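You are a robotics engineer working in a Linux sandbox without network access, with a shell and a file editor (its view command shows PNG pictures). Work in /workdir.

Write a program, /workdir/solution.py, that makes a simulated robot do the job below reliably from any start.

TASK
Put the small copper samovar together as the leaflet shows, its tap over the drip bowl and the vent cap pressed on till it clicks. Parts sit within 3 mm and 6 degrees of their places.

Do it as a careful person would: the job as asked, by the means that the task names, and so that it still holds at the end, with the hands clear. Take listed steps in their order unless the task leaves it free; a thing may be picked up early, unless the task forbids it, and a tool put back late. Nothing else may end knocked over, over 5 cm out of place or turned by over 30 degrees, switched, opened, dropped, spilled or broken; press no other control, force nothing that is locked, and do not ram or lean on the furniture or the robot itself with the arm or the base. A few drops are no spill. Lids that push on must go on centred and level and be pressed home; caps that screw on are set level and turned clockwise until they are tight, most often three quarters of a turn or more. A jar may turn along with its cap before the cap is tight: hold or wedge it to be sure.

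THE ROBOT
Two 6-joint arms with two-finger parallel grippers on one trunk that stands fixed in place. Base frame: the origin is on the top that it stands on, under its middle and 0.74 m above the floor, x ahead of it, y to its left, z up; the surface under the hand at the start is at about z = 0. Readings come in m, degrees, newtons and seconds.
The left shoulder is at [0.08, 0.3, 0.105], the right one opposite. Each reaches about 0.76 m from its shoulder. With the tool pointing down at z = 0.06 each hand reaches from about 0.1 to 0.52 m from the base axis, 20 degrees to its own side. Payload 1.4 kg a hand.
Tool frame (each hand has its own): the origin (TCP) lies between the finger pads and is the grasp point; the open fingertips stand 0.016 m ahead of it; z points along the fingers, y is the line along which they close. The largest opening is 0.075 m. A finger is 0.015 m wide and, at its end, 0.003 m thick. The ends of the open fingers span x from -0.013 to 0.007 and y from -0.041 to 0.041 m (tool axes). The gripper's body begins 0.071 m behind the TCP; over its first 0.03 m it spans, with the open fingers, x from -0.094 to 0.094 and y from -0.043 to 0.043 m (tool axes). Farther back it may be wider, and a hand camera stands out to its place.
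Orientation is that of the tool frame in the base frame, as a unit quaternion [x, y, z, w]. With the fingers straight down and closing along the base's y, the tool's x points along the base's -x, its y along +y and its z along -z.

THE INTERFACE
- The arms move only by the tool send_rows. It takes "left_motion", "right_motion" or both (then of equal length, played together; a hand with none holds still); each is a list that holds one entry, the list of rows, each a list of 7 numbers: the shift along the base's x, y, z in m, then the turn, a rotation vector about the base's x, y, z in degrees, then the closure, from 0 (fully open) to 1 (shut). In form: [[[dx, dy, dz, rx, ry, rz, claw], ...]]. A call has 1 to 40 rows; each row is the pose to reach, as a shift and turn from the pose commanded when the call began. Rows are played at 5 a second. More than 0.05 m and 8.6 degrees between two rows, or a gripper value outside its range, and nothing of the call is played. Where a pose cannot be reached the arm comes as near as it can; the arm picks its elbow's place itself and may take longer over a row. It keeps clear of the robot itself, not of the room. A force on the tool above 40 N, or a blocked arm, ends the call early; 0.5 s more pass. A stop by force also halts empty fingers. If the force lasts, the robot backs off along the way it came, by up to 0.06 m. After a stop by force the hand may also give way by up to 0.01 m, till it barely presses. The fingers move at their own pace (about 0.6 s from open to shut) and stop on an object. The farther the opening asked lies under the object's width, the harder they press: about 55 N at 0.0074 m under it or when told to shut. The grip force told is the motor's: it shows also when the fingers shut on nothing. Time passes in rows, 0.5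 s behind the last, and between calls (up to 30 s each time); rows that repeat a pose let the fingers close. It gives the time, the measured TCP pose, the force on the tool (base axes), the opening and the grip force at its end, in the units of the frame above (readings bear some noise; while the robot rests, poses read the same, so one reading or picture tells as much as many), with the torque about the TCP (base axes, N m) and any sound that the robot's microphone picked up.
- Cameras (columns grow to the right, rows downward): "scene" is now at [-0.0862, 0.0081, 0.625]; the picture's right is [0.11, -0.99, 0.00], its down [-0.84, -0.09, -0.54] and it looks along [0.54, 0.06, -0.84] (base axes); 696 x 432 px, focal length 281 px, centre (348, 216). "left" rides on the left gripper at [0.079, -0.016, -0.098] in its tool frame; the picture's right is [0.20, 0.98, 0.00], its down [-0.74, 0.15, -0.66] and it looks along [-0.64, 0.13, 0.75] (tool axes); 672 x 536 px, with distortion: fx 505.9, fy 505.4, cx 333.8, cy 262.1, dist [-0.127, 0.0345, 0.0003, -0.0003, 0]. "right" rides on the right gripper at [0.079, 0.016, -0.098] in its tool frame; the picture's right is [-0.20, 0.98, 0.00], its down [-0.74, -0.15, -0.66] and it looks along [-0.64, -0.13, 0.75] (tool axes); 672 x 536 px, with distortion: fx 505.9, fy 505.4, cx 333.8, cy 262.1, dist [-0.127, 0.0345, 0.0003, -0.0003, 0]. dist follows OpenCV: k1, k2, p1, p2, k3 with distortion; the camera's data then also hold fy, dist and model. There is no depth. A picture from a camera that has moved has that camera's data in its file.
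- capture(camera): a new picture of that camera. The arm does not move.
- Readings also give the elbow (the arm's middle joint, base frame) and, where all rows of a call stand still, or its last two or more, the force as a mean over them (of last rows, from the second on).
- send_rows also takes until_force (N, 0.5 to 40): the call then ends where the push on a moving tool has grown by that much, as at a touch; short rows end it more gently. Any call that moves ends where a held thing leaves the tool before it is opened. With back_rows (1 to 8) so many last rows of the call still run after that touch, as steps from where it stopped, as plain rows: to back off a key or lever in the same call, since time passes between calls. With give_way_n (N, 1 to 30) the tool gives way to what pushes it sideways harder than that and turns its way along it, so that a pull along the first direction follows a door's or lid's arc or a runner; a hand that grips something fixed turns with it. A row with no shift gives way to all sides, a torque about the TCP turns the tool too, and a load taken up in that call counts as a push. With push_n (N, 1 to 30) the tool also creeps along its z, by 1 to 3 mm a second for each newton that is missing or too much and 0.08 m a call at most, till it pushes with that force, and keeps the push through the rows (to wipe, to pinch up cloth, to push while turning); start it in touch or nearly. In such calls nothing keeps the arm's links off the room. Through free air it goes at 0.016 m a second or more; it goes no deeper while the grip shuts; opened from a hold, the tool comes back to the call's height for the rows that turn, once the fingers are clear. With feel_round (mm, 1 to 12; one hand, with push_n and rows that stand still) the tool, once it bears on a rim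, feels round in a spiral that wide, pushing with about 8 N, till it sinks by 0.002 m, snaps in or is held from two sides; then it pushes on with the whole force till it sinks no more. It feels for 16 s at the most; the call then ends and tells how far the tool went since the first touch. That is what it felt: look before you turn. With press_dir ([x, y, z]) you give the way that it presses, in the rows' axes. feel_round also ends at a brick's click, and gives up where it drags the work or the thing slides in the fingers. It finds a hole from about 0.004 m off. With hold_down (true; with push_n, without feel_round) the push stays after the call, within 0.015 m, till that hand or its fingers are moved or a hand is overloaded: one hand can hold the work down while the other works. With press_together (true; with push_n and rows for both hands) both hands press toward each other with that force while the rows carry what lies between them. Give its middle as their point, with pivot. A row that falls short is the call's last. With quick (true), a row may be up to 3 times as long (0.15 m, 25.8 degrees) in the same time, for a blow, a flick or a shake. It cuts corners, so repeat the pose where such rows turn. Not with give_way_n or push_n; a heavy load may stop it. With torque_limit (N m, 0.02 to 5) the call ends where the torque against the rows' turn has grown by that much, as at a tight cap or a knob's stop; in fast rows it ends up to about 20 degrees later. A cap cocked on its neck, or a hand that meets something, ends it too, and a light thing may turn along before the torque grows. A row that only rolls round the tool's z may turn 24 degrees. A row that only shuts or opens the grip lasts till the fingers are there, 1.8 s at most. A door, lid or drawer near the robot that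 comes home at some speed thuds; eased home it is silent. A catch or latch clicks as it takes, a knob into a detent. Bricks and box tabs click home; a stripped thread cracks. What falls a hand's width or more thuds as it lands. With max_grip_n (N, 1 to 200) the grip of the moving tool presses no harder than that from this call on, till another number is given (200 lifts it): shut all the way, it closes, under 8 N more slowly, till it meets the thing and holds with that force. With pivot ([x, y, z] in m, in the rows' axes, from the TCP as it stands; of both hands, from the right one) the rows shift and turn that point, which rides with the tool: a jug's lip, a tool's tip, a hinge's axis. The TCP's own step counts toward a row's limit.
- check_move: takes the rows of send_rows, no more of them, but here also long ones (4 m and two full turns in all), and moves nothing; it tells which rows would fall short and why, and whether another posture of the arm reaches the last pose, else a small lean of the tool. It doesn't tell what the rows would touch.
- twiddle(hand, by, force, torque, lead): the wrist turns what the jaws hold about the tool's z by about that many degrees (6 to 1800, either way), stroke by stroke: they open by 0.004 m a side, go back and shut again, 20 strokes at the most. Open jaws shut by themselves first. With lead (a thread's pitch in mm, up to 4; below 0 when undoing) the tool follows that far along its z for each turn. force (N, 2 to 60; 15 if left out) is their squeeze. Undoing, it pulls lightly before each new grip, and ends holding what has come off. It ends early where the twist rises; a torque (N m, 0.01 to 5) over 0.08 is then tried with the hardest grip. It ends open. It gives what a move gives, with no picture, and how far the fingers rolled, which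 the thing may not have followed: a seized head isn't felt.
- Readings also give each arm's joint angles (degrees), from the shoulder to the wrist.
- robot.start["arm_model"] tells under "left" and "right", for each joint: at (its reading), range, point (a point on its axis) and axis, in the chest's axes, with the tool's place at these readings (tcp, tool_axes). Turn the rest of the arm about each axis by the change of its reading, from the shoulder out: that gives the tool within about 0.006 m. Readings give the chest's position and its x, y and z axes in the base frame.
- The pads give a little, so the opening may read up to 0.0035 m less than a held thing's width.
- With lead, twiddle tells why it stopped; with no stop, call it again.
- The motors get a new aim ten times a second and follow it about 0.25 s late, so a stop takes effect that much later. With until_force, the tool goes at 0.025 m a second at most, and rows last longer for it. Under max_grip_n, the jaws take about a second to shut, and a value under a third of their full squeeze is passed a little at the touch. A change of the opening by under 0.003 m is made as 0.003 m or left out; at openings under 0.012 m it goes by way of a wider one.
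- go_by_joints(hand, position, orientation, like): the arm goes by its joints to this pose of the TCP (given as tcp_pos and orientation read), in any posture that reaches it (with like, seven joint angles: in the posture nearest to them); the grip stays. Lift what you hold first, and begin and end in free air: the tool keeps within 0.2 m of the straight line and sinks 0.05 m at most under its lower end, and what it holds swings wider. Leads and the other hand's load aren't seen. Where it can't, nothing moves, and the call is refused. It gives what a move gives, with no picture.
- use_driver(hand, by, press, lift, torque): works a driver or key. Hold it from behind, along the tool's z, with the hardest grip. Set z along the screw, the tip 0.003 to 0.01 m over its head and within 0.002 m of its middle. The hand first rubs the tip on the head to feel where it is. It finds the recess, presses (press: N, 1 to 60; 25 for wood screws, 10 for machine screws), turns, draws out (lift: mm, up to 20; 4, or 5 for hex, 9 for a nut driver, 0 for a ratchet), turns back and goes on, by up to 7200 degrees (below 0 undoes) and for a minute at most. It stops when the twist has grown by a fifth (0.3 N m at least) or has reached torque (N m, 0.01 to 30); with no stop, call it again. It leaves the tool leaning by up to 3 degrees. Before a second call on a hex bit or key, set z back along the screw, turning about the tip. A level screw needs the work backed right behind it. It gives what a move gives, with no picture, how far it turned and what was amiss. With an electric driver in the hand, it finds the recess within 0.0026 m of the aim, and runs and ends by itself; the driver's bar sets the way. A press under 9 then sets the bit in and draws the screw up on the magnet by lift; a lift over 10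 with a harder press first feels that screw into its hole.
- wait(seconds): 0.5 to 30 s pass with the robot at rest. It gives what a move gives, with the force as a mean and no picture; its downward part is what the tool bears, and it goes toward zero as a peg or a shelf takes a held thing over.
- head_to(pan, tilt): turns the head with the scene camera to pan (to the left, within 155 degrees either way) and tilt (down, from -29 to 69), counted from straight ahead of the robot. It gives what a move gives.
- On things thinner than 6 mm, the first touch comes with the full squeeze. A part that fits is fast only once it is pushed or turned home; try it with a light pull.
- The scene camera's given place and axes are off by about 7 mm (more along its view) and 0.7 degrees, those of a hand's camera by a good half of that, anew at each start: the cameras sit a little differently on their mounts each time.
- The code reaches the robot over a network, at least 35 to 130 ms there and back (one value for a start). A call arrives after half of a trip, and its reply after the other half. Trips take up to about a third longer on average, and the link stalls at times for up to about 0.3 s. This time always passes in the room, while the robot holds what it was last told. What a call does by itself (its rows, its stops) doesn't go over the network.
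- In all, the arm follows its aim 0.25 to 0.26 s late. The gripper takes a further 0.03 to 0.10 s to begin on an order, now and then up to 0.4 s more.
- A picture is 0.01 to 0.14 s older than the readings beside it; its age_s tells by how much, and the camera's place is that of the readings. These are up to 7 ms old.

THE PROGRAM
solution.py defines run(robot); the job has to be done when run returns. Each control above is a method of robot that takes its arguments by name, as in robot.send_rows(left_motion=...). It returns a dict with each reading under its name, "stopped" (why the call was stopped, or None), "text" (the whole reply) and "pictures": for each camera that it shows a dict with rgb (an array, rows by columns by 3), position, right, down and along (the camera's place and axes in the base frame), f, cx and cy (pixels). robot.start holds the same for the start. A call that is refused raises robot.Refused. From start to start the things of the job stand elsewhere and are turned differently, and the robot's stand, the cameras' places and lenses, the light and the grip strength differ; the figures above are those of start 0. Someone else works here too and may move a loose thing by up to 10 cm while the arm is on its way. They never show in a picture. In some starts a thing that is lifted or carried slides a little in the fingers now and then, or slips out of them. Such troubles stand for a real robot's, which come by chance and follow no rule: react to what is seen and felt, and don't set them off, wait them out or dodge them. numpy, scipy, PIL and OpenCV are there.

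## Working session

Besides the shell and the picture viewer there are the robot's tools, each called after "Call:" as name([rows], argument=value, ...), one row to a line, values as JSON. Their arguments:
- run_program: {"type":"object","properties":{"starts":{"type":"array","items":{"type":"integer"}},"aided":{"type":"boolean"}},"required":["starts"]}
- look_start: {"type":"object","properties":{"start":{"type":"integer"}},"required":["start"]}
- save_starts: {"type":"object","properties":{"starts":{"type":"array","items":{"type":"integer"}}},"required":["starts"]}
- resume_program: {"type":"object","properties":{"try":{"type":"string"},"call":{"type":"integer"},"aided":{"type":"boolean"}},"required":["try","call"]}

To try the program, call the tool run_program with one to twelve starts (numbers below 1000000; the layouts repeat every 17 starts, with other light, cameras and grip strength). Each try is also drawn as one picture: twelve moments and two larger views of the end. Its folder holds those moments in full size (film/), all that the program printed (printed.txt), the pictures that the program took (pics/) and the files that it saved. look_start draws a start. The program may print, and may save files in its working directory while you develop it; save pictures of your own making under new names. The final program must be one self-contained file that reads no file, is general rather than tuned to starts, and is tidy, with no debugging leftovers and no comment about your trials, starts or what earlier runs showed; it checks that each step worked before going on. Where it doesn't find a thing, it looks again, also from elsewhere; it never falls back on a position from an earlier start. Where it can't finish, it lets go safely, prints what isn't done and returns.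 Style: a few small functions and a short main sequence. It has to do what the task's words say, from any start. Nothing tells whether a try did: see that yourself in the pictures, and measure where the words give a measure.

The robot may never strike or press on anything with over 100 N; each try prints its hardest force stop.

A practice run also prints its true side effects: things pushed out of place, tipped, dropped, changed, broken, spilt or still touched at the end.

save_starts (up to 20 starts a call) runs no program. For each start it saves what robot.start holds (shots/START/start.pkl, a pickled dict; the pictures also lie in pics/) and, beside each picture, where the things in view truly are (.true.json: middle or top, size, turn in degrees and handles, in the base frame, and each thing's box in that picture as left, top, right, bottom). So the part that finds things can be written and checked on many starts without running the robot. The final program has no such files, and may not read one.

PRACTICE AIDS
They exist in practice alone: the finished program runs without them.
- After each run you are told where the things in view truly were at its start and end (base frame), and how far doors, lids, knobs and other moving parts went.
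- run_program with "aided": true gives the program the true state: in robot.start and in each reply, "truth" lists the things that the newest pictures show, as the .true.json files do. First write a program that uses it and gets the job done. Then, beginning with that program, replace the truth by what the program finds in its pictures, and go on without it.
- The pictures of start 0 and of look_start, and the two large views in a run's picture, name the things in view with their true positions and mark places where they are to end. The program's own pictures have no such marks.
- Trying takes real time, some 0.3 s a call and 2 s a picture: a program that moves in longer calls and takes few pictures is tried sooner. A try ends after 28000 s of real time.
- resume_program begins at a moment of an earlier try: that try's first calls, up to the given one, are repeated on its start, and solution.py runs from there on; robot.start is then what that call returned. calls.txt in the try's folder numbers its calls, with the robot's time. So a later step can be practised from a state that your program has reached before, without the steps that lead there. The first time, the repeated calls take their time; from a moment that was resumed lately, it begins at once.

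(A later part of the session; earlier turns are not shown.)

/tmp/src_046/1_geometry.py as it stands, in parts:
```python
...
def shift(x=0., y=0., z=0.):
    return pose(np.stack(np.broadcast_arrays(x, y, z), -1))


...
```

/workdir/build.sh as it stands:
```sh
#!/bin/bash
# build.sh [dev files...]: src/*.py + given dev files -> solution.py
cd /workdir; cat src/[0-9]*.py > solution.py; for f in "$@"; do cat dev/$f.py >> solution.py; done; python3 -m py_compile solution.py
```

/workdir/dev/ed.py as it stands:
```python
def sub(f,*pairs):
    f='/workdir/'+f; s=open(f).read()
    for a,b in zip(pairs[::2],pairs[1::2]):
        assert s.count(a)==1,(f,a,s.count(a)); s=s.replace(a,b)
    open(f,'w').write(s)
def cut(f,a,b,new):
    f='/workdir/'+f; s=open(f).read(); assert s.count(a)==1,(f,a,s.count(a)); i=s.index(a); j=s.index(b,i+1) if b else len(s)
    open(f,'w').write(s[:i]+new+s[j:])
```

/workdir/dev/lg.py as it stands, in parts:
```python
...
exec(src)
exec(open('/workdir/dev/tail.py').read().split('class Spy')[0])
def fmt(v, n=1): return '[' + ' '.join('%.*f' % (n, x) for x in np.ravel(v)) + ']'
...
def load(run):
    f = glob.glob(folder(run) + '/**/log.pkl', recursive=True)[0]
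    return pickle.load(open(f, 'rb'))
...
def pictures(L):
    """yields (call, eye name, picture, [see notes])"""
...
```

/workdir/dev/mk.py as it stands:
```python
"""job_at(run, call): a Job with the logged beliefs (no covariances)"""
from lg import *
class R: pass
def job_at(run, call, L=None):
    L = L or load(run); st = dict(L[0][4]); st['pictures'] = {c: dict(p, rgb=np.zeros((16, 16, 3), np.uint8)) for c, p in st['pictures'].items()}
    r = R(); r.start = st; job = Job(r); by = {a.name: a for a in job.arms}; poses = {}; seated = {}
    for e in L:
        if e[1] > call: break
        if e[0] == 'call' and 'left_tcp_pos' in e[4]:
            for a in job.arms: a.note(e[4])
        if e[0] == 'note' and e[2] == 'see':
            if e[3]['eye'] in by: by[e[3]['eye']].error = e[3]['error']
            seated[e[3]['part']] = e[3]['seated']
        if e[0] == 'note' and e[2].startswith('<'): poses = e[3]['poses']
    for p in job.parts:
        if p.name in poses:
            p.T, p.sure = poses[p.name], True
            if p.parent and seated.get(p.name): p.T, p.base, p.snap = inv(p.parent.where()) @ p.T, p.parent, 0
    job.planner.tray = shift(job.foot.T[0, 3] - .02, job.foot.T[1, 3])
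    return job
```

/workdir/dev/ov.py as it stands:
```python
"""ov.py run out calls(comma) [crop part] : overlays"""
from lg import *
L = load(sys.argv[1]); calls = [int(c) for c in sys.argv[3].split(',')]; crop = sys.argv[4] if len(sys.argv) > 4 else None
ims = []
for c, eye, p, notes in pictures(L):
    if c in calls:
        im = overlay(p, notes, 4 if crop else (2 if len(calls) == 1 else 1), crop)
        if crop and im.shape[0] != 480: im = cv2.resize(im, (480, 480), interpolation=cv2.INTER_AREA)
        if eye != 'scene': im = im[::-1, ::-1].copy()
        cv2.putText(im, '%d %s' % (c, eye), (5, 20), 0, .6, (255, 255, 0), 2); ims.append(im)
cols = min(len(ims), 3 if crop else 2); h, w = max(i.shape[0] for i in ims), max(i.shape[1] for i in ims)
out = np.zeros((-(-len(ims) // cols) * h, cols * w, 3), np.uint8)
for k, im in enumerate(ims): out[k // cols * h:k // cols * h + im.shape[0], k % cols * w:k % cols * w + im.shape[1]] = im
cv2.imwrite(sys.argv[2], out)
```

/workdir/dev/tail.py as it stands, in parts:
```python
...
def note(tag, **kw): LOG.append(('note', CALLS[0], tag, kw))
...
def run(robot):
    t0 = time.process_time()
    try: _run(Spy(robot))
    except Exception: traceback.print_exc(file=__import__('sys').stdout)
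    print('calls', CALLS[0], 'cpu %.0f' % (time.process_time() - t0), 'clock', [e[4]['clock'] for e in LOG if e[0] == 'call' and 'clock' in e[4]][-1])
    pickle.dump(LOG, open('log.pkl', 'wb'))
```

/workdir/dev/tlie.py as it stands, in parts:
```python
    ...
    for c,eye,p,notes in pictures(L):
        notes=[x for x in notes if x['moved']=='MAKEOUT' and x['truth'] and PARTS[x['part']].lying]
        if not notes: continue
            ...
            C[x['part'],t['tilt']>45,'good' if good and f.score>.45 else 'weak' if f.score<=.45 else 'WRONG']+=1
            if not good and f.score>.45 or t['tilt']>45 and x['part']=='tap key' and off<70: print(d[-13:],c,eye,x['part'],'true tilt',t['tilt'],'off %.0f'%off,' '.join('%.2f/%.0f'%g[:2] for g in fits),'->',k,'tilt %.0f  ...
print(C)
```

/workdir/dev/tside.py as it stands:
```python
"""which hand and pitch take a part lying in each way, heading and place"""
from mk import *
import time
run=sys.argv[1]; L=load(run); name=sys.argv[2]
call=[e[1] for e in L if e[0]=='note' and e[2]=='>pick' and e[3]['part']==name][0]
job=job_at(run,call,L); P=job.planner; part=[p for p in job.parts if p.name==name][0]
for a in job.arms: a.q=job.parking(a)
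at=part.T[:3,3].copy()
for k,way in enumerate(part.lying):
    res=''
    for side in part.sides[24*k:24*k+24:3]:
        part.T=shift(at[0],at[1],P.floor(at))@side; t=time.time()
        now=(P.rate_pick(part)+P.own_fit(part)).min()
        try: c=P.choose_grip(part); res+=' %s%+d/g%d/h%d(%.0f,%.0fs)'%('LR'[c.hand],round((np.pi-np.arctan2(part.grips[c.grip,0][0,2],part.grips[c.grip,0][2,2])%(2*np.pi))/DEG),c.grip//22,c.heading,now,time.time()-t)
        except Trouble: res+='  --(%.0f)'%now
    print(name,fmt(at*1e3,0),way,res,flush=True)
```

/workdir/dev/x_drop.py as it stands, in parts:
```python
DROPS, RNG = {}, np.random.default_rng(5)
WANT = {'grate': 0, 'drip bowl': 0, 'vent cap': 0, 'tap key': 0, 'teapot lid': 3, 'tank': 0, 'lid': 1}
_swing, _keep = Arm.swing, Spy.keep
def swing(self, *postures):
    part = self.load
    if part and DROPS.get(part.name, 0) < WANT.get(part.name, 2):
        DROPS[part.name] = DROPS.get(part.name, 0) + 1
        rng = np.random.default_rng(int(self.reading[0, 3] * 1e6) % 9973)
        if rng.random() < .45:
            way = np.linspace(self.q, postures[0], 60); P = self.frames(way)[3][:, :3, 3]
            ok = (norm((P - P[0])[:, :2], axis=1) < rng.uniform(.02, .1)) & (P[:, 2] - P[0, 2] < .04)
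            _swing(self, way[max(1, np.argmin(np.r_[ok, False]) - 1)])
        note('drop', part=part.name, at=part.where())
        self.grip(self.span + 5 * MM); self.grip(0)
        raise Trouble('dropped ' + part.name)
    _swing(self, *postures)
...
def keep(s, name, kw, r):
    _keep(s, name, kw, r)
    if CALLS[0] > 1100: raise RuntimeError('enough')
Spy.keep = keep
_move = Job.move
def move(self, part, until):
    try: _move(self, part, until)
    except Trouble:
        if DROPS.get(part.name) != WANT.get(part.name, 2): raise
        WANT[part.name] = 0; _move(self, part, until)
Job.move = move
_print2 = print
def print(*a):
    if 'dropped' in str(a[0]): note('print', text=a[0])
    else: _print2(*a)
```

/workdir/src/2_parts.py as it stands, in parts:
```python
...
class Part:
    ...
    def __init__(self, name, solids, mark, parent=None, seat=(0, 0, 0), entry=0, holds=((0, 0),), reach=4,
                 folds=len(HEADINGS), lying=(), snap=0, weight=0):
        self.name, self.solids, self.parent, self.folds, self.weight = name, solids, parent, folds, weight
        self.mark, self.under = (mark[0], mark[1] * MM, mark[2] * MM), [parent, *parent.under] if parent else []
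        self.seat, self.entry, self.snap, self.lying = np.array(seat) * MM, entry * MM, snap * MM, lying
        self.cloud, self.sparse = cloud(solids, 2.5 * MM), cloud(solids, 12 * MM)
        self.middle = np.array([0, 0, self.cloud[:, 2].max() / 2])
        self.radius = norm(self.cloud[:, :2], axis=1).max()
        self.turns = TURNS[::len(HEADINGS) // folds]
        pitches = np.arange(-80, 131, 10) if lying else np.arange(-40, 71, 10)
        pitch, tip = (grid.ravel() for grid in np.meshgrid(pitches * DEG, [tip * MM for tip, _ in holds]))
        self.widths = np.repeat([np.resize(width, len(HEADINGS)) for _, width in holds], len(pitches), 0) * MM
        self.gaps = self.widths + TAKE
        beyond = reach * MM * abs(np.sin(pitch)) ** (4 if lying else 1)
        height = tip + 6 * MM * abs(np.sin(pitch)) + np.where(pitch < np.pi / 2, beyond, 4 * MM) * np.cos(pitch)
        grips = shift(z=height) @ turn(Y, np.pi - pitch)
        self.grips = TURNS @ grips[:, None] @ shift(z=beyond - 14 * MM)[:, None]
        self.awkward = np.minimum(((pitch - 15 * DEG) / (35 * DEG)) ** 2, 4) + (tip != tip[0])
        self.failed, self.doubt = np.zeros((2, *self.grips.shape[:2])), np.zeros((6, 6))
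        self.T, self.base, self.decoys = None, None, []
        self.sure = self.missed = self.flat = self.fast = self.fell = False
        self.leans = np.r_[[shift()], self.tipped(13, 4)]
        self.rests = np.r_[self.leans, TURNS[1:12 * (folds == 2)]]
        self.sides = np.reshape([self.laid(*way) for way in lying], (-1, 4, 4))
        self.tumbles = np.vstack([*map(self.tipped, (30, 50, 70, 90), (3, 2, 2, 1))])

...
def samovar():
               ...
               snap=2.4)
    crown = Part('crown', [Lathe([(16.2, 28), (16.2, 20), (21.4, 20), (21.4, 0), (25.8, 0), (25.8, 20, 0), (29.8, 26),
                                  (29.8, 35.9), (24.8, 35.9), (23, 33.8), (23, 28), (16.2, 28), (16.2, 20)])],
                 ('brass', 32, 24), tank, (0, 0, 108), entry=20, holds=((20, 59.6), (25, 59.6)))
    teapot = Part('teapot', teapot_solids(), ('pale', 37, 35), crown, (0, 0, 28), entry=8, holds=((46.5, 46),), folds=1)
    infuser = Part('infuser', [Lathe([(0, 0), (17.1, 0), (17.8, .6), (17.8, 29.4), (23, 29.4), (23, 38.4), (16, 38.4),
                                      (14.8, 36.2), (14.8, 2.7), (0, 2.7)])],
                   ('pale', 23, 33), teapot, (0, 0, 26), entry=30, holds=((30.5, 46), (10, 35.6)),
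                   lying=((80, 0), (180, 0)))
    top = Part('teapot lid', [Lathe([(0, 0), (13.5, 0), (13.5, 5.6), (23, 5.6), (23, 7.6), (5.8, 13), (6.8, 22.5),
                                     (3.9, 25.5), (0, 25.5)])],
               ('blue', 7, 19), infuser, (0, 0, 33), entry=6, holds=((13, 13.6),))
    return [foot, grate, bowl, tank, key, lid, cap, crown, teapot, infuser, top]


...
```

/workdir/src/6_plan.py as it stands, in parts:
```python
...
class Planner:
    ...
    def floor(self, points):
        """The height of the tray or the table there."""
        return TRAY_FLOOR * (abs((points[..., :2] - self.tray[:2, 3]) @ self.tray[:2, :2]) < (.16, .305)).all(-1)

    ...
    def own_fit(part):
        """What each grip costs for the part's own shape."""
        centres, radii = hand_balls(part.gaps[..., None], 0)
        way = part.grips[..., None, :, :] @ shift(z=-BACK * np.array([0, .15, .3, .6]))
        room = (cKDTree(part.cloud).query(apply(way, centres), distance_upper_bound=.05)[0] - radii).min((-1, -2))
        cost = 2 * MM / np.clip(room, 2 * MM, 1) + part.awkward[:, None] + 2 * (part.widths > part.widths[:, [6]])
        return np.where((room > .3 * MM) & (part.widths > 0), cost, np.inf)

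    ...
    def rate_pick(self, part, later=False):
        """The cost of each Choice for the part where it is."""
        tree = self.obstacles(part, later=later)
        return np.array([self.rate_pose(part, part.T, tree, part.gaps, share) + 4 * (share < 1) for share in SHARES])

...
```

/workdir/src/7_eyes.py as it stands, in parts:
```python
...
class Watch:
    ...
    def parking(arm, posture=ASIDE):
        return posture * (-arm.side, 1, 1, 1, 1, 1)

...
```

```bash
cd /workdir/dev && export OMP_NUM_THREADS=1 && python3 - <<'E'
from ed import *
sub('src/2_parts.py',"lying=((80, 0), (180, 0)))","lying=((100, 0), (80, 0), (180, 0)))","np.arange(-80, 131, 10)","np.arange(-80, 151, 10)")
sub('dev/tside.py',"c.grip//22","c.grip//24","for k,way in enumerate(part.lying):","for k,way in list(enumerate(part.lying))[::-1]:","part.sides[24*k:24*k+24:3]","part.sides[24*k:24*k+24:3 if way[0]<180 else 24]")
E
cat > tup.py <<'E'
from mk import *
run=sys.argv[1]; L=load(run); name='infuser'
call=[e[1] for e in L if e[0]=='note' and e[2]=='>pick' and e[3]['part']==name][0]
job=job_at(run,call,L); P=job.planner; part=[p for p in job.parts if p.name==name][0]
for a in job.arms: a.q=job.parking(a)
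at=part.T[:3,3].copy(); np.set_printoptions(linewidth=200,precision=0,suppress=True)
print(np.arange(-80,151,10)*1.)
print('own',P.own_fit(part).min(1).reshape(2,-1))
for k in range(3):
    best=np.inf
    for side in part.sides[24*k:24*k+24:3 if k<2 else 24]:
        part.T=shift(at[0],at[1],P.floor(at)+.004*(k==0))@side
        best=np.minimum(best,P.rate_pick(part).min((0,1,3)))
    print(part.lying[k],best.reshape(2,-1))
E
timeout 500 python3 tup.py 047_start2049
```

```text
[-80. -70. -60. -50. -40. -30. -20. -10.   0.  10.  20.  30.  40.  50.  60.  70.  80.  90. 100. 110. 120. 130. 140. 150.]
own [[4. 4. 4. 4. 3. 2. 1. 1. 0. 0. 0. 0. 1. 1. 2. 3. 4. 4. 4. 4. 4. 4. 4. 4.]
 [5. 5. 6. 5. 4. 4. 3. 3. 2. 2. 2. 2. 3. 3. 4. 4. 5. 6. 5. 5. 5. 5. 5. 5.]]
(100, 0) [[ 0.  0.  0.  0. inf inf inf inf inf inf inf inf inf inf inf  1.  1.  1.  0.  0.  0.  0.  0.  0.]
 [ 0.  0.  0.  0. inf inf inf inf inf inf inf inf inf inf  1.  1.  1.  1.  0.  0.  0.  0.  0.  0.]]
(80, 0) [[ 0.  0.  0.  0.  0.  0. inf inf inf inf inf inf inf  1.  1.  1.  0.  0.  0.  0.  0.  0. inf inf]
 [ 0.  0.  0.  0.  0.  1. inf inf inf inf inf inf inf  1.  1.  1.  0.  0.  0.  0.  0.  1. inf inf]]
(180, 0) [[inf inf inf inf inf inf inf inf inf inf inf inf inf inf inf inf inf inf inf inf inf inf inf  1.]
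 [inf inf inf inf inf inf inf inf inf inf inf inf inf inf inf inf inf inf inf inf inf inf  1.  1.]]
```

```bash
cd /workdir/dev && export OMP_NUM_THREADS=1 && python3 - <<'E'
from lg import *
L=load('047_start2042')
for e in L:
    if e[0]=='call' and e[1]>392:
        for t in e[4].get('truth') or []:
            if 'infuser' in t['name']: print(e[1],t['centre'],t['tilt'])
print([ (c,eye) for c,eye,p,n in pictures(L) if 395<c<425])
E
python3 ov.py 047_start2042 /tmp/o.png 399,406,412,422
```

```text
393 [0.062, 0.112, 0.078] 1
394 [0.112, 0.114, 0.118] 2
[(399, 'right'), (401, 'right'), (406, 'left'), (409, 'left'), (412, 'scene'), (415, 'right'), (417, 'right'), (422, 'scene')]
```

View /tmp/o.png

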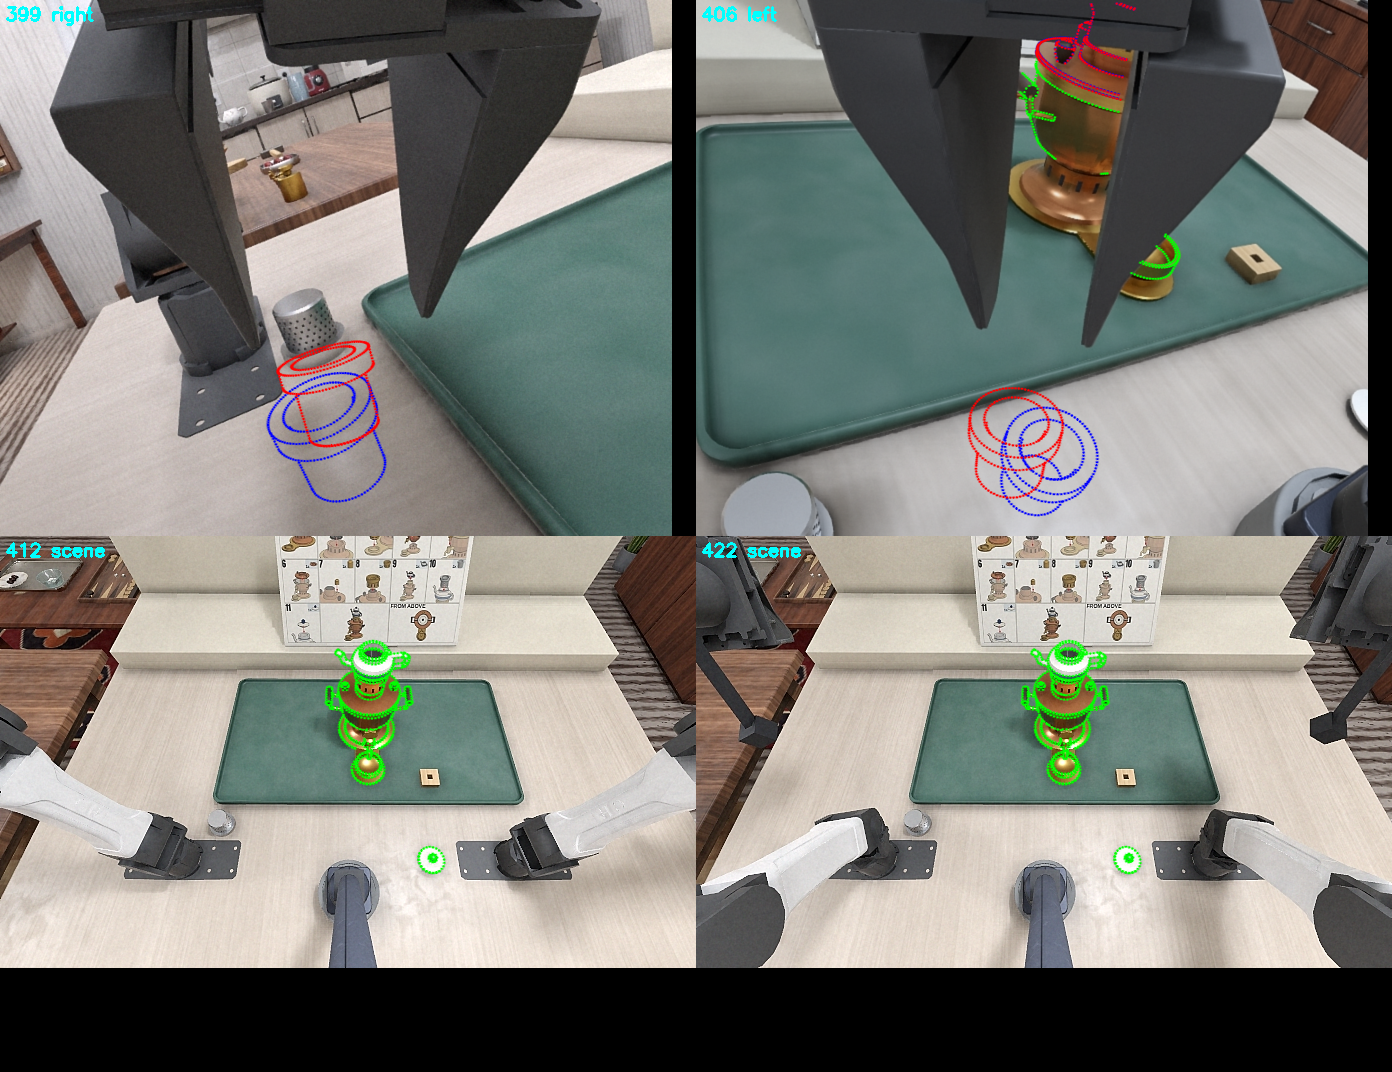

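```bash
cd /workdir/dev && export OMP_NUM_THREADS=1 && sed -i "s/ and PARTS\[x\['part'\]\].lying\]/ and x['part']=='infuser']/; s/x\['part'\]=='tap key' and off<70/off<70/" tlie.py && (timeout 570 python3 tlie.py 041 042 043 > /tmp/a.txt & timeout 570 python3 tlie.py 047 > /tmp/b.txt; wait); cat /tmp/a.txt | cut -c1-150; echo; awk 'NR%3==0' /tmp/b.txt | head -60 | cut -c1-150; tail -1 /tmp/b.txt
```

```text
041_start1033 54 right infuser true tilt 0 off 8 0.58/25 0.48/15 0.48/15 -> 0 tilt 1 d 10
041_start1036 10 left infuser true tilt 0 off 9 0.73/38 0.26/-6 0.22/-14 -> 0 tilt 1 d 11
042_start2005 10 left infuser true tilt 0 off 23 0.76/41 0.26/-6 0.36/-5 -> 0 tilt 1 d 12
Counter({('infuser', False, 'good'): 32, ('infuser', False, 'weak'): 17, ('infuser', False, 'WRONG'): 3})

047_start2040 461 left infuser true tilt 180 off 7 0.32/-1 0.32/-1 0.71/39 -> 2 tilt 178 d 4
047_start2040 475 left infuser true tilt 180 off 15 0.25/-9 0.29/-6 0.70/35 -> 2 tilt 179 d 4
047_start2040 519 right infuser true tilt 180 off 123 0.24/-17 0.19/-16 0.57/3 -> 2 tilt 171 d 129
047_start2040 579 left infuser true tilt 180 off 7 0.29/-3 0.27/-8 0.69/38 -> 2 tilt 179 d 4
047_start2040 616 right infuser true tilt 180 off 55 0.33/-1 0.31/-7 0.78/20 -> 2 tilt 179 d 4
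047_start2040 625 left infuser true tilt 180 off 55 0.27/-6 0.23/-14 0.30/-14 -> 0 tilt 13 d 36
047_start2040 669 left infuser true tilt 180 off 55 0.12/-19 0.16/-20 0.14/-19 -> 0 tilt 14 d 41
047_start2040 680 right infuser true tilt 180 off 55 0.48/11 0.23/-8 0.32/-1 -> 0 tilt 18 d 67
047_start2040 696 right infuser true tilt 180 off 7 0.37/5 0.37/5 0.77/41 -> 2 tilt 178 d 4
047_start2040 768 left infuser true tilt 180 off 737 0.56/8 0.05/-22 0.05/-22 -> 0 tilt 17 d 752
047_start2040 813 left infuser true tilt 180 off 6 0.31/-3 0.25/-8 0.72/38 -> 2 tilt 178 d 3
047_start2040 825 left infuser true tilt 180 off 6 0.25/-6 0.29/-5 0.68/35 -> 2 tilt 179 d 3
047_start2040 834 left infuser true tilt 180 off 14 0.27/-6 0.24/-8 0.70/27 -> 2 tilt 179 d 3
047_start2040 899 left infuser true tilt 180 off 760 0.45/-6 0.11/-18 0.11/-18 -> 0 tilt 20 d 775
047_start2040 934 left infuser true tilt 180 off 10 0.28/-2 0.25/-7 0.75/42 -> 2 tilt 179 d 4
047_start2040 944 right infuser true tilt 180 off 39 0.39/6 0.29/-4 0.42/8 -> 2 tilt 178 d 26
047_start2040 953 left infuser true tilt 180 off 39 0.31/-7 0.28/-13 0.72/30 -> 2 tilt 178 d 5
047_start2040 965 right infuser true tilt 180 off 11 0.34/1 0.20/-8 0.75/36 -> 2 tilt 178 d 3
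047_start2040 1016 right infuser true tilt 180 off 63 0.40/5 0.29/-5 0.52/-1 -> 0 tilt 13 d 56
047_start2040 1035 right infuser true tilt 180 off 34 0.55/19 0.37/5 0.69/27 -> 2 tilt 178 d 5
047_start2040 1049 right infuser true tilt 180 off 17 0.33/0 0.28/-9 0.74/35 -> 2 tilt 178 d 4
047_start2042 415 right infuser true tilt 2 off 117 0.26/-5 0.27/-5 0.60/26 -> 2 tilt 179 d 127
047_start2042 501 right infuser true tilt 2 off 132 0.18/-15 0.50/19 0.44/10 -> 1 tilt 99 d 132
047_start2042 514 right infuser true tilt 2 off 116 0.24/-7 0.29/-4 0.59/27 -> 2 tilt 178 d 126
047_start2042 616 right infuser true tilt 2 off 394 0.48/-5 0.11/-21 0.03/-22 -> 0 tilt 18 d 413
047_start2042 747 right infuser true tilt 2 off 374 0.49/7 0.10/-19 0.07/-21 -> 0 tilt 15 d 386
047_start2042 815 right infuser true tilt 2 off 116 0.26/-5 0.29/-3 0.59/25 -> 2 tilt 179 d 127
047_start2042 887 left infuser true tilt 2 off 497 0.34/-3 0.44/2 0.60/2 -> 2 tilt 73 d 483
047_start2042 936 right infuser true tilt 2 off 117 0.27/-5 0.30/-3 0.63/29 -> 2 tilt 179 d 127
047_start2042 1020 right infuser true tilt 2 off 125 0.31/-3 0.24/-7 0.48/17 -> 2 tilt 179 d 126
047_start2044 26 right infuser true tilt 0 off 18 0.62/23 0.25/-6 0.32/-1 -> 0 tilt 1 d 10
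047_start2044 406 left infuser true tilt 80 off 4 0.24/-7 0.40/8 0.64/32 -> 2 tilt 77 d 4
047_start2049 466 right infuser true tilt 180 off 52 0.24/-10 0.26/-7 0.32/-4 -> 2 tilt 178 d 16
047_start2049 472 right infuser true tilt 180 off 40 0.20/-14 0.18/-20 0.20/-15 -> 0 tilt 3 d 36
047_start2049 480 right infuser true tilt 180 off 10 0.26/-4 0.30/-1 0.56/24 -> 2 tilt 179 d 5
```

```bash
cd /workdir/dev && python3 - <<'E'
from ed import *
sub('dev/x_drop.py',"'tap key': 0, 'teapot lid': 3, 'tank': 0, 'lid': 1}","'tap key': 3, 'teapot lid': 0, 'tank': 0, 'lid': 0, 'crown': 0, 'teapot': 0, 'infuser': 1}",
"CALLS[0] > 1100: raise RuntimeError('enough')","CALLS[0] > 800: raise KeyError",
"rng.random() < .45","rng.random() < (.7 if part.name == 'tap key' else .3)",
"        if DROPS.get(part.name) != WANT.get(part.name, 2): raise\n        WANT[part.name] = 0; _move(self, part, until)","        raise")
sub('dev/tail.py',"    except Exception: traceback","    except KeyError: pass\n    except Exception: traceback")
sub('dev/x_drop.py',"    if 'dropped' in str(a[0]): note('print', text=a[0])\n","    SAID.append(str(a[0]))\n    if 'dropped' in str(a[0]) or SAID.count(SAID[-1]) > 2: note('print', text=a[0])\n","_print2 = print\n","_print2 = print\nSAID = []\n")
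E
cd .. && ./build.sh tail x_drop && awk 'length>120{print FILENAME": "FNR}' src/*.py; tail -32 solution.py | head -30
```

```text
WANT = {'grate': 0, 'drip bowl': 0, 'vent cap': 0, 'tap key': 3, 'teapot lid': 0, 'tank': 0, 'lid': 0, 'crown': 0, 'teapot': 0, 'infuser': 1}
_swing, _keep = Arm.swing, Spy.keep
def swing(self, *postures):
    part = self.load
    if part and DROPS.get(part.name, 0) < WANT.get(part.name, 2):
        DROPS[part.name] = DROPS.get(part.name, 0) + 1
        rng = np.random.default_rng(int(self.reading[0, 3] * 1e6) % 9973)
        if rng.random() < (.7 if part.name == 'tap key' else .3):
            way = np.linspace(self.q, postures[0], 60); P = self.frames(way)[3][:, :3, 3]
            ok = (norm((P - P[0])[:, :2], axis=1) < rng.uniform(.02, .1)) & (P[:, 2] - P[0, 2] < .04)
            _swing(self, way[max(1, np.argmin(np.r_[ok, False]) - 1)])
        note('drop', part=part.name, at=part.where())
        self.grip(self.span + 5 * MM); self.grip(0)
        raise Trouble('dropped ' + part.name)
    _swing(self, *postures)
Arm.swing = swing
def keep(s, name, kw, r):
    _keep(s, name, kw, r)
    if CALLS[0] > 800: raise KeyError
Spy.keep = keep
_move = Job.move
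def move(self, part, until):
    try: _move(self, part, until)
    except Trouble:
        raise
Job.move = move
_print2 = print
SAID = []
def print(*a):
    SAID.append(str(a[0]))
```

Call:
run_program(starts=[2040,2042,2044,2049,2020,2024,2028,2031], aided=true)

```text
start 2040: the program ran to its end; ended at 2177 s after 801 calls; force stops 0; side effects: none; picture: runs/048_start2040/film.png
truly, at the start (base frame, m): iron grate middle [0.125, 0.156, 0.012], turned -170.0 degrees; brass drip bowl middle [0.17, 0.35, 0.013], turned -144.0 degrees; copper samovar tank middle [0.471, 0.3, 0.07], turned 165.0 degrees; brass tap key middle [0.551, -0.093, 0.022], turned -71.0 degrees; copper samovar lid middle [0.46, -0.03, 0.02], turned -90.0 degrees; brass crown middle [0.508, -0.168, 0.024], turned -12.0 degrees; small white teapot middle [0.449, -0.284, 0.028], turned 157.0 degrees; steel tea infuser middle [0.314, 0.384, 0.026], turned -93.0 degrees; small teapot lid middle [0.149, 0.01, 0.013], turned -65.0 degrees; brass vent cap middle [0.185, 0.246, 0.009], turned -155.0 degrees; samovar foot middle [0.36, 0.11, 0.028], turned -90.0 degrees; green tray middle [0.38, 0.11, 0.01], turned -90.0 degrees; samovar leaflet middle [0.705, 0.136, 0.193], turned -90.0 degrees
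truly, at the end (base frame, m): brass drip bowl middle [0.292, 0.109, 0.024], turned 155.0 degrees; copper samovar tank middle [0.373, 0.11, 0.104], turned -90.0 degrees; brass tap key middle [0.546, -0.052, 0.017], turned -91.0 degrees; copper samovar lid middle [0.46, -0.03, 0.02], turned -90.0 degrees; brass crown middle [0.508, -0.168, 0.024], turned -12.0 degrees; small white teapot middle [0.449, -0.284, 0.028], turned 157.0 degrees; steel tea infuser middle [0.314, 0.384, 0.026], turned -93.0 degrees; small teapot lid middle [0.149, 0.01, 0.013], turned -65.0 degrees; brass vent cap middle [0.185, 0.246, 0.009], turned -155.0 degrees; brass weight of 500 g middle [0.25, 0.9, 0.039], turned 90.0 degrees; brass weight of 200 g middle [0.25, 0.958, 0.031], turned 90.0 degrees
313 Trying again: the tap key is nowhere to be seen.
384 Trying again: the tap key is nowhere to be seen.
801 calls 801 cpu 538 clock 2176.7

start 2042: the program ran to its end; ended at 484 s after 200 calls; force stops 0; side effects: none; picture: runs/048_start2042/film.png
truly, at the start (base frame, m): iron grate middle [0.141, 0.206, 0.012], turned -90.0 degrees; brass drip bowl middle [0.219, 0.082, 0.019], turned 6.0 degrees; copper samovar tank middle [0.407, 0.228, 0.07], turned -106.0 degrees; brass tap key middle [0.183, -0.154, 0.028], turned 112.0 degrees; copper samovar lid middle [0.42, -0.248, 0.02], turned 0.0 degrees; brass crown middle [0.38, -0.428, 0.018], turned 153.0 degrees; small white teapot middle [0.261, -0.297, 0.034], turned 2.0 degrees; steel tea infuser middle [0.062, 0.11, 0.02], turned -31.0 degrees; small teapot lid middle [0.058, -0.15, 0.013], turned 34.0 degrees; brass vent cap middle [0.263, -0.193, 0.015], turned -155.0 degrees; samovar foot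 middle [0.31, -0.04, 0.028], turned -90.0 degrees; green tray middle [0.33, -0.04, 0.01], turned -90.0 degrees; samovar leaflet middle [0.651, -0.053, 0.193], turned -89.0 degrees
truly, at the end (base frame, m): brass drip bowl middle [0.242, -0.039, 0.024], turned 6.0 degrees; copper samovar tank middle [0.323, -0.04, 0.104], turned -90.0 degrees; brass tap key middle [0.273, -0.086, 0.014], turned 98.0 degrees; copper samovar lid middle [0.42, -0.248, 0.02], turned 0.0 degrees; brass crown middle [0.38, -0.428, 0.018], turned 153.0 degrees; small white teapot middle [0.261, -0.297, 0.034], turned 2.0 degrees; steel tea infuser middle [0.062, 0.11, 0.02], turned -31.0 degrees; small teapot lid middle [0.058, -0.15, 0.013], turned 34.0 degrees; brass vent cap middle [0.263, -0.193, 0.015], turned -155.0 degrees
194 Trying again: no grip reaches the tap key.
194 Trying again: no grip reaches the tap key.
198 Stopped: the tap key could not be put in its place.
200 Not in place: tap key, lid, vent cap, crown, teapot, infuser, teapot lid.
200 calls 200 cpu 199 clock 483.9

start 2044: the program ran to its end; ended at 1132 s after 389 calls; force stops 0; side effects: none; picture: runs/048_start2044/film.png
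truly, at the start (base frame, m): iron grate middle [0.317, 0.134, 0.018], turned 70.0 degrees; brass drip bowl middle [0.146, 0.153, 0.013], turned 130.0 degrees; copper samovar tank middle [0.401, 0.285, 0.07], turned -92.0 degrees; brass tap key middle [0.57, -0.192, 0.022], turned 177.0 degrees; copper samovar lid middle [0.46, -0.13, 0.02], turned -90.0 degrees; brass crown middle [0.433, -0.257, 0.024], turned -16.0 degrees; small white teapot middle [0.272, -0.222, 0.034], turned -1.0 degrees; steel tea infuser middle [0.458, 0.139, 0.026], turned 107.0 degrees; small teapot lid middle [0.374, -0.341, 0.013], turned 94.0 degrees; brass vent cap middle [0.178, -0.166, 0.009], turned -125.0 degrees; samovar foot middle [0.36, 0.01, 0.028], turned -90.0 degrees; green tray middle [0.38, 0.01, 0.01], turned -90.0 degrees; samovar leaflet middle [0.706, -0.003, 0.193], turned -91.0 degrees
truly, at the end (base frame, m): brass drip bowl middle [0.291, 0.01, 0.024], turned 101.0 degrees; copper samovar tank middle [0.374, 0.011, 0.104], turned -90.0 degrees; brass tap key middle [0.537, -0.099, 0.022], turned -158.0 degrees; copper samovar lid middle [0.46, -0.13, 0.02], turned -90.0 degrees; brass crown middle [0.433, -0.257, 0.024], turned -16.0 degrees; small white teapot middle [0.272, -0.222, 0.034], turned -1.0 degrees; steel tea infuser middle [0.458, 0.139, 0.026], turned 107.0 degrees; small teapot lid middle [0.374, -0.341, 0.013], turned 94.0 degrees; brass vent cap middle [0.178, -0.166, 0.009], turned -125.0 degrees
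237 Trying again: no grip reaches the tap key.
237 Trying again: no grip reaches the tap key.
336 Trying again: the tap key is nowhere to be seen.
387 Stopped: the tap key could not be put in its place.
389 Not in place: tap key, lid, vent cap, crown, teapot, infuser, teapot lid.
389 calls 389 cpu 566 clock 1132.4

start 2049: the program ran to its end; ended at 638 s after 208 calls; force stops 0; side effects: none; picture: runs/048_start2049/film.png
truly, at the start (base frame, m): iron grate middle [0.292, 0.153, 0.018], turned -77.0 degrees; brass drip bowl middle [0.229, 0.356, 0.013], turned 31.0 degrees; copper samovar tank middle [0.462, 0.27, 0.07], turned -63.0 degrees; brass tap key middle [0.517, -0.023, 0.028], turned -168.0 degrees; copper samovar lid middle [0.46, -0.13, 0.02], turned -90.0 degrees; brass crown middle [0.325, -0.371, 0.018], turned -21.0 degrees; small white teapot middle [0.345, -0.205, 0.034], turned -90.0 degrees; steel tea infuser middle [0.168, 0.099, 0.02], turned 39.0 degrees; small teapot lid middle [0.144, -0.191, 0.013], turned 22.0 degrees; brass vent cap middle [0.502, -0.228, 0.015], turned -92.0 degrees; samovar foot middle [0.36, 0.01, 0.028], turned -90.0 degrees; green tray middle [0.38, 0.01, 0.01], turned -90.0 degrees; samovar leaflet middle [0.696, -0.002, 0.193], turned -93.0 degrees
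truly, at the end (base frame, m): brass drip bowl middle [0.291, 0.01, 0.024], turned -61.0 degrees; copper samovar tank middle [0.374, 0.01, 0.104], turned -89.0 degrees; brass tap key middle [0.514, -0.078, 0.015], turned 149.0 degrees; copper samovar lid middle [0.46, -0.13, 0.02], turned -90.0 degrees; brass crown middle [0.325, -0.371, 0.018], turned -21.0 degrees; small white teapot middle [0.345, -0.205, 0.034], turned -90.0 degrees; steel tea infuser middle [0.168, 0.099, 0.02], turned 39.0 degrees; small teapot lid middle [0.144, -0.191, 0.013], turned 22.0 degrees; brass vent cap middle [0.502, -0.228, 0.015], turned -92.0 degrees
198 Trying again: no grip reaches the tap key.
198 Trying again: no grip reaches the tap key.
206 Stopped: the tap key could not be put in its place.
208 Not in place: tap key, lid, vent cap, crown, teapot, infuser, teapot lid.
208 calls 208 cpu 330 clock 637.7

start 2020: the program ran to its end; ended at 1589 s after 668 calls; force stops 1, the hardest at 42 N; side effects: none; picture: runs/048_start2020/film.png
truly, at the start (base frame, m): iron grate middle [0.148, 0.013, 0.012], turned 93.0 degrees; brass drip bowl middle [0.267, 0.358, 0.019], turned -149.0 degrees; copper samovar tank middle [0.431, 0.417, 0.07], turned 168.0 degrees; brass tap key middle [0.202, -0.002, 0.022], turned -98.0 degrees; copper samovar lid middle [0.46, -0.03, 0.02], turned -90.0 degrees; brass crown middle [0.47, -0.15, 0.024], turned -90.0 degrees; small white teapot middle [0.345, -0.105, 0.034], turned -90.0 degrees; steel tea infuser middle [0.185, 0.146, 0.02], turned 26.0 degrees; small teapot lid middle [0.45, -0.271, 0.013], turned -152.0 degrees; brass vent cap middle [0.374, 0.2, 0.015], turned 173.0 degrees; samovar foot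 middle [0.36, 0.11, 0.028], turned -90.0 degrees; green tray middle [0.38, 0.11, 0.01], turned -90.0 degrees; samovar leaflet middle [0.699, 0.114, 0.193], turned -88.0 degrees
truly, at the end (base frame, m): brass drip bowl middle [0.291, 0.111, 0.024], turned 149.0 degrees; copper samovar tank middle [0.373, 0.11, 0.104], turned -90.0 degrees; brass tap key middle [0.316, 0.11, 0.094], turned 91.0 degrees; copper samovar lid middle [0.4, 0.109, 0.138], turned -91.0 degrees; brass crown middle [0.4, 0.111, 0.166], turned -102.0 degrees; small white teapot middle [0.399, 0.11, 0.204], turned -91.0 degrees; steel tea infuser middle [0.399, 0.111, 0.222], turned -127.0 degrees; small teapot lid middle [0.399, 0.11, 0.248], turned -92.0 degrees
286 Trying again: the lid is not where it was.
294 Trying again: stopped in row 2 (right hand): the force on the tool passed its limit at 42 N (the readings are 
378 Trying again: the vent cap does not sit on its place.
453 Trying again: stopped in row 5 (right hand): the held thing left the tool; the commanded pose is now the measu
668 The samovar is put together.
668 calls 668 cpu 718 clock 1589.5

start 2024: the program ran to its end; ended at 1788 s after 615 calls; force stops 0; side effects: none; picture: runs/048_start2024/film.png
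truly, at the start (base frame, m): iron grate middle [0.264, 0.155, 0.018], turned 70.0 degrees; brass drip bowl middle [0.251, 0.243, 0.019], turned 138.0 degrees; copper samovar tank middle [0.432, 0.193, 0.07], turned 81.0 degrees; brass tap key middle [0.141, 0.135, 0.022], turned 115.0 degrees; copper samovar lid middle [0.46, -0.13, 0.02], turned -90.0 degrees; brass crown middle [0.506, -0.248, 0.024], turned 109.0 degrees; small white teapot middle [0.375, -0.27, 0.034], turned -90.0 degrees; steel tea infuser middle [0.149, 0.054, 0.02], turned 139.0 degrees; small teapot lid middle [0.198, -0.107, 0.016], turned -43.0 degrees; brass vent cap middle [0.365, -0.139, 0.015], turned -121.0 degrees; samovar foot middle [0.36, 0.01, 0.028], turned -90.0 degrees; green tray middle [0.38, 0.01, 0.01], turned -90.0 degrees; samovar leaflet middle [0.702, 0.021, 0.193], turned -89.0 degrees
truly, at the end (base frame, m): brass drip bowl middle [0.291, 0.01, 0.024], turned 78.0 degrees; copper samovar tank middle [0.373, 0.01, 0.104], turned -90.0 degrees; brass tap key middle [0.202, 0.072, 0.012], turned 73.0 degrees; copper samovar lid middle [0.46, -0.13, 0.02], turned -90.0 degrees; brass crown middle [0.506, -0.248, 0.024], turned 109.0 degrees; small white teapot middle [0.375, -0.27, 0.034], turned -90.0 degrees; steel tea infuser middle [0.141, 0.05, 0.02], turned 157.0 degrees; small teapot lid middle [0.198, -0.107, 0.016], turned -43.0 degrees; brass vent cap middle [0.365, -0.139, 0.015], turned -121.0 degrees
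218 Trying again: no grip reaches the tap key.
218 Trying again: no grip reaches the tap key.
292 Trying again: the tap key is nowhere to be seen.
365 Trying again: the tap key is nowhere to be seen.
614 Stopped: the tap key could not be put in its place.
615 Not in place: tap key, lid, vent cap, crown, teapot, infuser, teapot lid.
615 calls 615 cpu 650 clock 1788.0

start 2028: the program ran to its end; ended at 1147 s after 531 calls; force stops 0; side effects: none; picture: runs/048_start2028/film.png
truly, at the start (base frame, m): iron grate middle [0.178, -0.183, 0.012], turned -57.0 degrees; brass drip bowl middle [0.269, 0.297, 0.019], turned -141.0 degrees; copper samovar tank middle [0.454, 0.239, 0.07], turned -100.0 degrees; brass tap key middle [0.437, -0.383, 0.022], turned 150.0 degrees; copper samovar lid middle [0.46, -0.13, 0.02], turned -90.0 degrees; brass crown middle [0.534, -0.343, 0.018], turned -93.0 degrees; small white teapot middle [0.353, -0.271, 0.034], turned 88.0 degrees; steel tea infuser middle [0.137, 0.13, 0.02], turned 68.0 degrees; small teapot lid middle [0.27, -0.177, 0.019], turned -60.0 degrees; brass vent cap middle [0.335, -0.082, 0.015], turned -156.0 degrees; samovar foot middle [0.36, 0.01, 0.028], turned -90.0 degrees; green tray middle [0.38, 0.01, 0.01], turned -90.0 degrees; samovar leaflet middle [0.702, -0.017, 0.193], turned -88.0 degrees
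truly, at the end (base frame, m): brass drip bowl middle [0.291, 0.01, 0.024], turned 157.0 degrees; copper samovar tank middle [0.374, 0.01, 0.104], turned -90.0 degrees; brass tap key middle [0.317, 0.01, 0.094], turned -89.0 degrees; copper samovar lid middle [0.402, 0.011, 0.138], turned -91.0 degrees; brass crown middle [0.401, 0.01, 0.166], turned -48.0 degrees; small white teapot middle [0.401, 0.01, 0.204], turned -90.0 degrees; steel tea infuser middle [0.4, 0.011, 0.222], turned -79.0 degrees; small teapot lid middle [0.399, 0.011, 0.248], turned -44.0 degrees; brass vent cap middle [0.445, 0.01, 0.143], turned -109.0 degrees
531 The samovar is put together.
531 calls 531 cpu 432 clock 1147.1

start 2031: the program ran to its end; ended at 949 s after 477 calls; force stops 0; side effects: none; picture: runs/048_start2031/film.png
truly, at the start (base frame, m): iron grate middle [0.143, -0.022, 0.012], turned 117.0 degrees; brass drip bowl middle [0.28, 0.365, 0.013], turned 57.0 degrees; copper samovar tank middle [0.459, 0.202, 0.07], turned -7.0 degrees; brass tap key middle [0.045, -0.078, 0.022], turned 0.0 degrees; copper samovar lid middle [0.46, -0.13, 0.02], turned -90.0 degrees; brass crown middle [0.45, -0.247, 0.024], turned 149.0 degrees; small white teapot middle [0.345, -0.205, 0.034], turned -90.0 degrees; steel tea infuser middle [0.297, 0.183, 0.026], turned -90.0 degrees; small teapot lid middle [0.562, -0.184, 0.016], turned -180.0 degrees; brass vent cap middle [0.194, -0.22, 0.009], turned -15.0 degrees; samovar foot middle [0.36, 0.01, 0.028], turned -90.0 degrees; green tray middle [0.38, 0.01, 0.01], turned -90.0 degrees; samovar leaflet middle [0.698, -0.015, 0.193], turned -90.0 degrees
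truly, at the end (base frame, m): brass drip bowl middle [0.292, 0.011, 0.024], turned -19.0 degrees; copper samovar tank middle [0.373, 0.01, 0.104], turned -90.0 degrees; brass tap key middle [0.316, 0.01, 0.094], turned 90.0 degrees; copper samovar lid middle [0.399, 0.009, 0.138], turned -90.0 degrees; brass crown middle [0.399, 0.009, 0.166], turned 179.0 degrees; small white teapot middle [0.399, 0.009, 0.204], turned -90.0 degrees; steel tea infuser middle [0.399, 0.01, 0.222], turned -121.0 degrees; small teapot lid middle [0.399, 0.011, 0.248], turned -136.0 degrees; brass vent cap middle [0.442, 0.009, 0.143], turned -29.0 degrees
477 The samovar is put together.
477 calls 477 cpu 294 clock 949.0
```

```bash
cd /workdir/dev && export OMP_NUM_THREADS=1 && timeout 500 python3 drops.py 048
```

```text
048_start2020 668
   182 tap key [200 2 59] -> ('[203 1 22]', 0) seen (5, 1) took 13 
   197 tap key [201 3 58] -> ('[179 -13 8]', 102) seen (5, 103) took 17 
   217 tap key [173 17 58] -> ('[160 4 8]', 102) seen (5, 102) took 14 
   453 crown REAL -> ('[420 -147 24]', 0) seen (3, 0) took 10 {'stopped in row 5 (righ': 1}
   522 infuser [197 123 86] -> ('[111 133 20]', 180) seen (24, 179) took 32 
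048_start2024 615
   165 tap key [215 102 73] -> ('[167 112 8]', 102) seen (8, 103) took 20 
   188 tap key [181 77 86] -> ('[188 88 8]', 103) seen (5, 103) took 15 
   206 tap key [156 64 94] -> ('[202 72 12]', 116) seen (5, 108) took [] {'no grip reaches the .': 4, 'the  is nowhere to be ': 5, 'Stopped: the  could no': 1, 'Not in place: , lid, v': 1, 'calls 615 cpu 650 cloc': 1}
048_start2028 531
   179 tap key [438 -358 61] -> ('[443 -360 22]', 0) seen (5, 1) took 14 
   196 tap key [443 -286 79] -> ('[451 -286 28]', 0) seen (5, 1) took 12 
   210 tap key [446 -286 57] -> ('[453 -286 28]', 0) seen (5, 1) took 14 
   411 infuser [129 133 62] -> ('[185 65 20]', 180) seen (23, 179) took 35 
048_start2031 477
   157 tap key [123 -77 69] -> ('[126 -74 22]', 0) seen (5, 2) took 15 
   174 tap key [122 -73 57] -> ('[126 -72 22]', 0) seen (5, 0) took 12 
   188 tap key [122 -72 58] -> ('[127 -71 22]', 0) seen (5, 0) took 14 
   403 infuser [294 178 61] -> ('[301 181 26]', 0) seen (5, 0) took 12 
048_start2040 801
   153 tap key [511 -42 92] -> ('[546 -52 17]', 131) seen [] took [] {'the  is nowhere to be ': 7, 'calls 801 cpu 538 cloc': 1}
048_start2042 200
   152 tap key [228 -110 78] -> ('[233 -109 28]', 0) seen (5, 0) took 15 
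   170 tap key [241 -82 99] -> ('[245 -81 28]', 0) seen (5, 1) took 14 
   187 tap key [239 -85 76] -> ('[273 -86 14]', 102) seen (5, 102) took [] {'no grip reaches the .': 9, 'Stopped: the  could no': 1, 'Not in place: , lid, v': 1, 'calls 200 cpu 199 cloc': 1}
048_start2044 389
   150 tap key [540 -146 92] -> ('[541 -149 36]', 0) seen (5, 1) took 12 
   165 tap key [528 -127 75] -> ('[529 -131 28]', 0) seen (5, 1) took 12 
   180 tap key [505 -103 85] -> ('[537 -99 22]', 54) seen (31, 70) took [] {'no grip reaches the .': 8, 'the  is nowhere to be ': 1, 'Stopped: the  could no': 1, 'Not in place: , lid, v': 1, 'calls 389 cpu 566 cloc': 1}
048_start2049 208
   127 tap key [525 -71 63] -> ('[526 -66 28]', 0) seen (5, 1) took 12 
   142 tap key [529 -133 61] -> ('[527 -127 28]', 0) seen (5, 1) took 14 
   193 tap key [508 -109 88] -> ('[514 -78 15]', 106) seen (5, 105) took [] {'no grip reaches the .': 11, 'Stopped: the  could no': 1, 'Not in place: , lid, v': 1, 'calls 208 cpu 330 cloc': 1}
```

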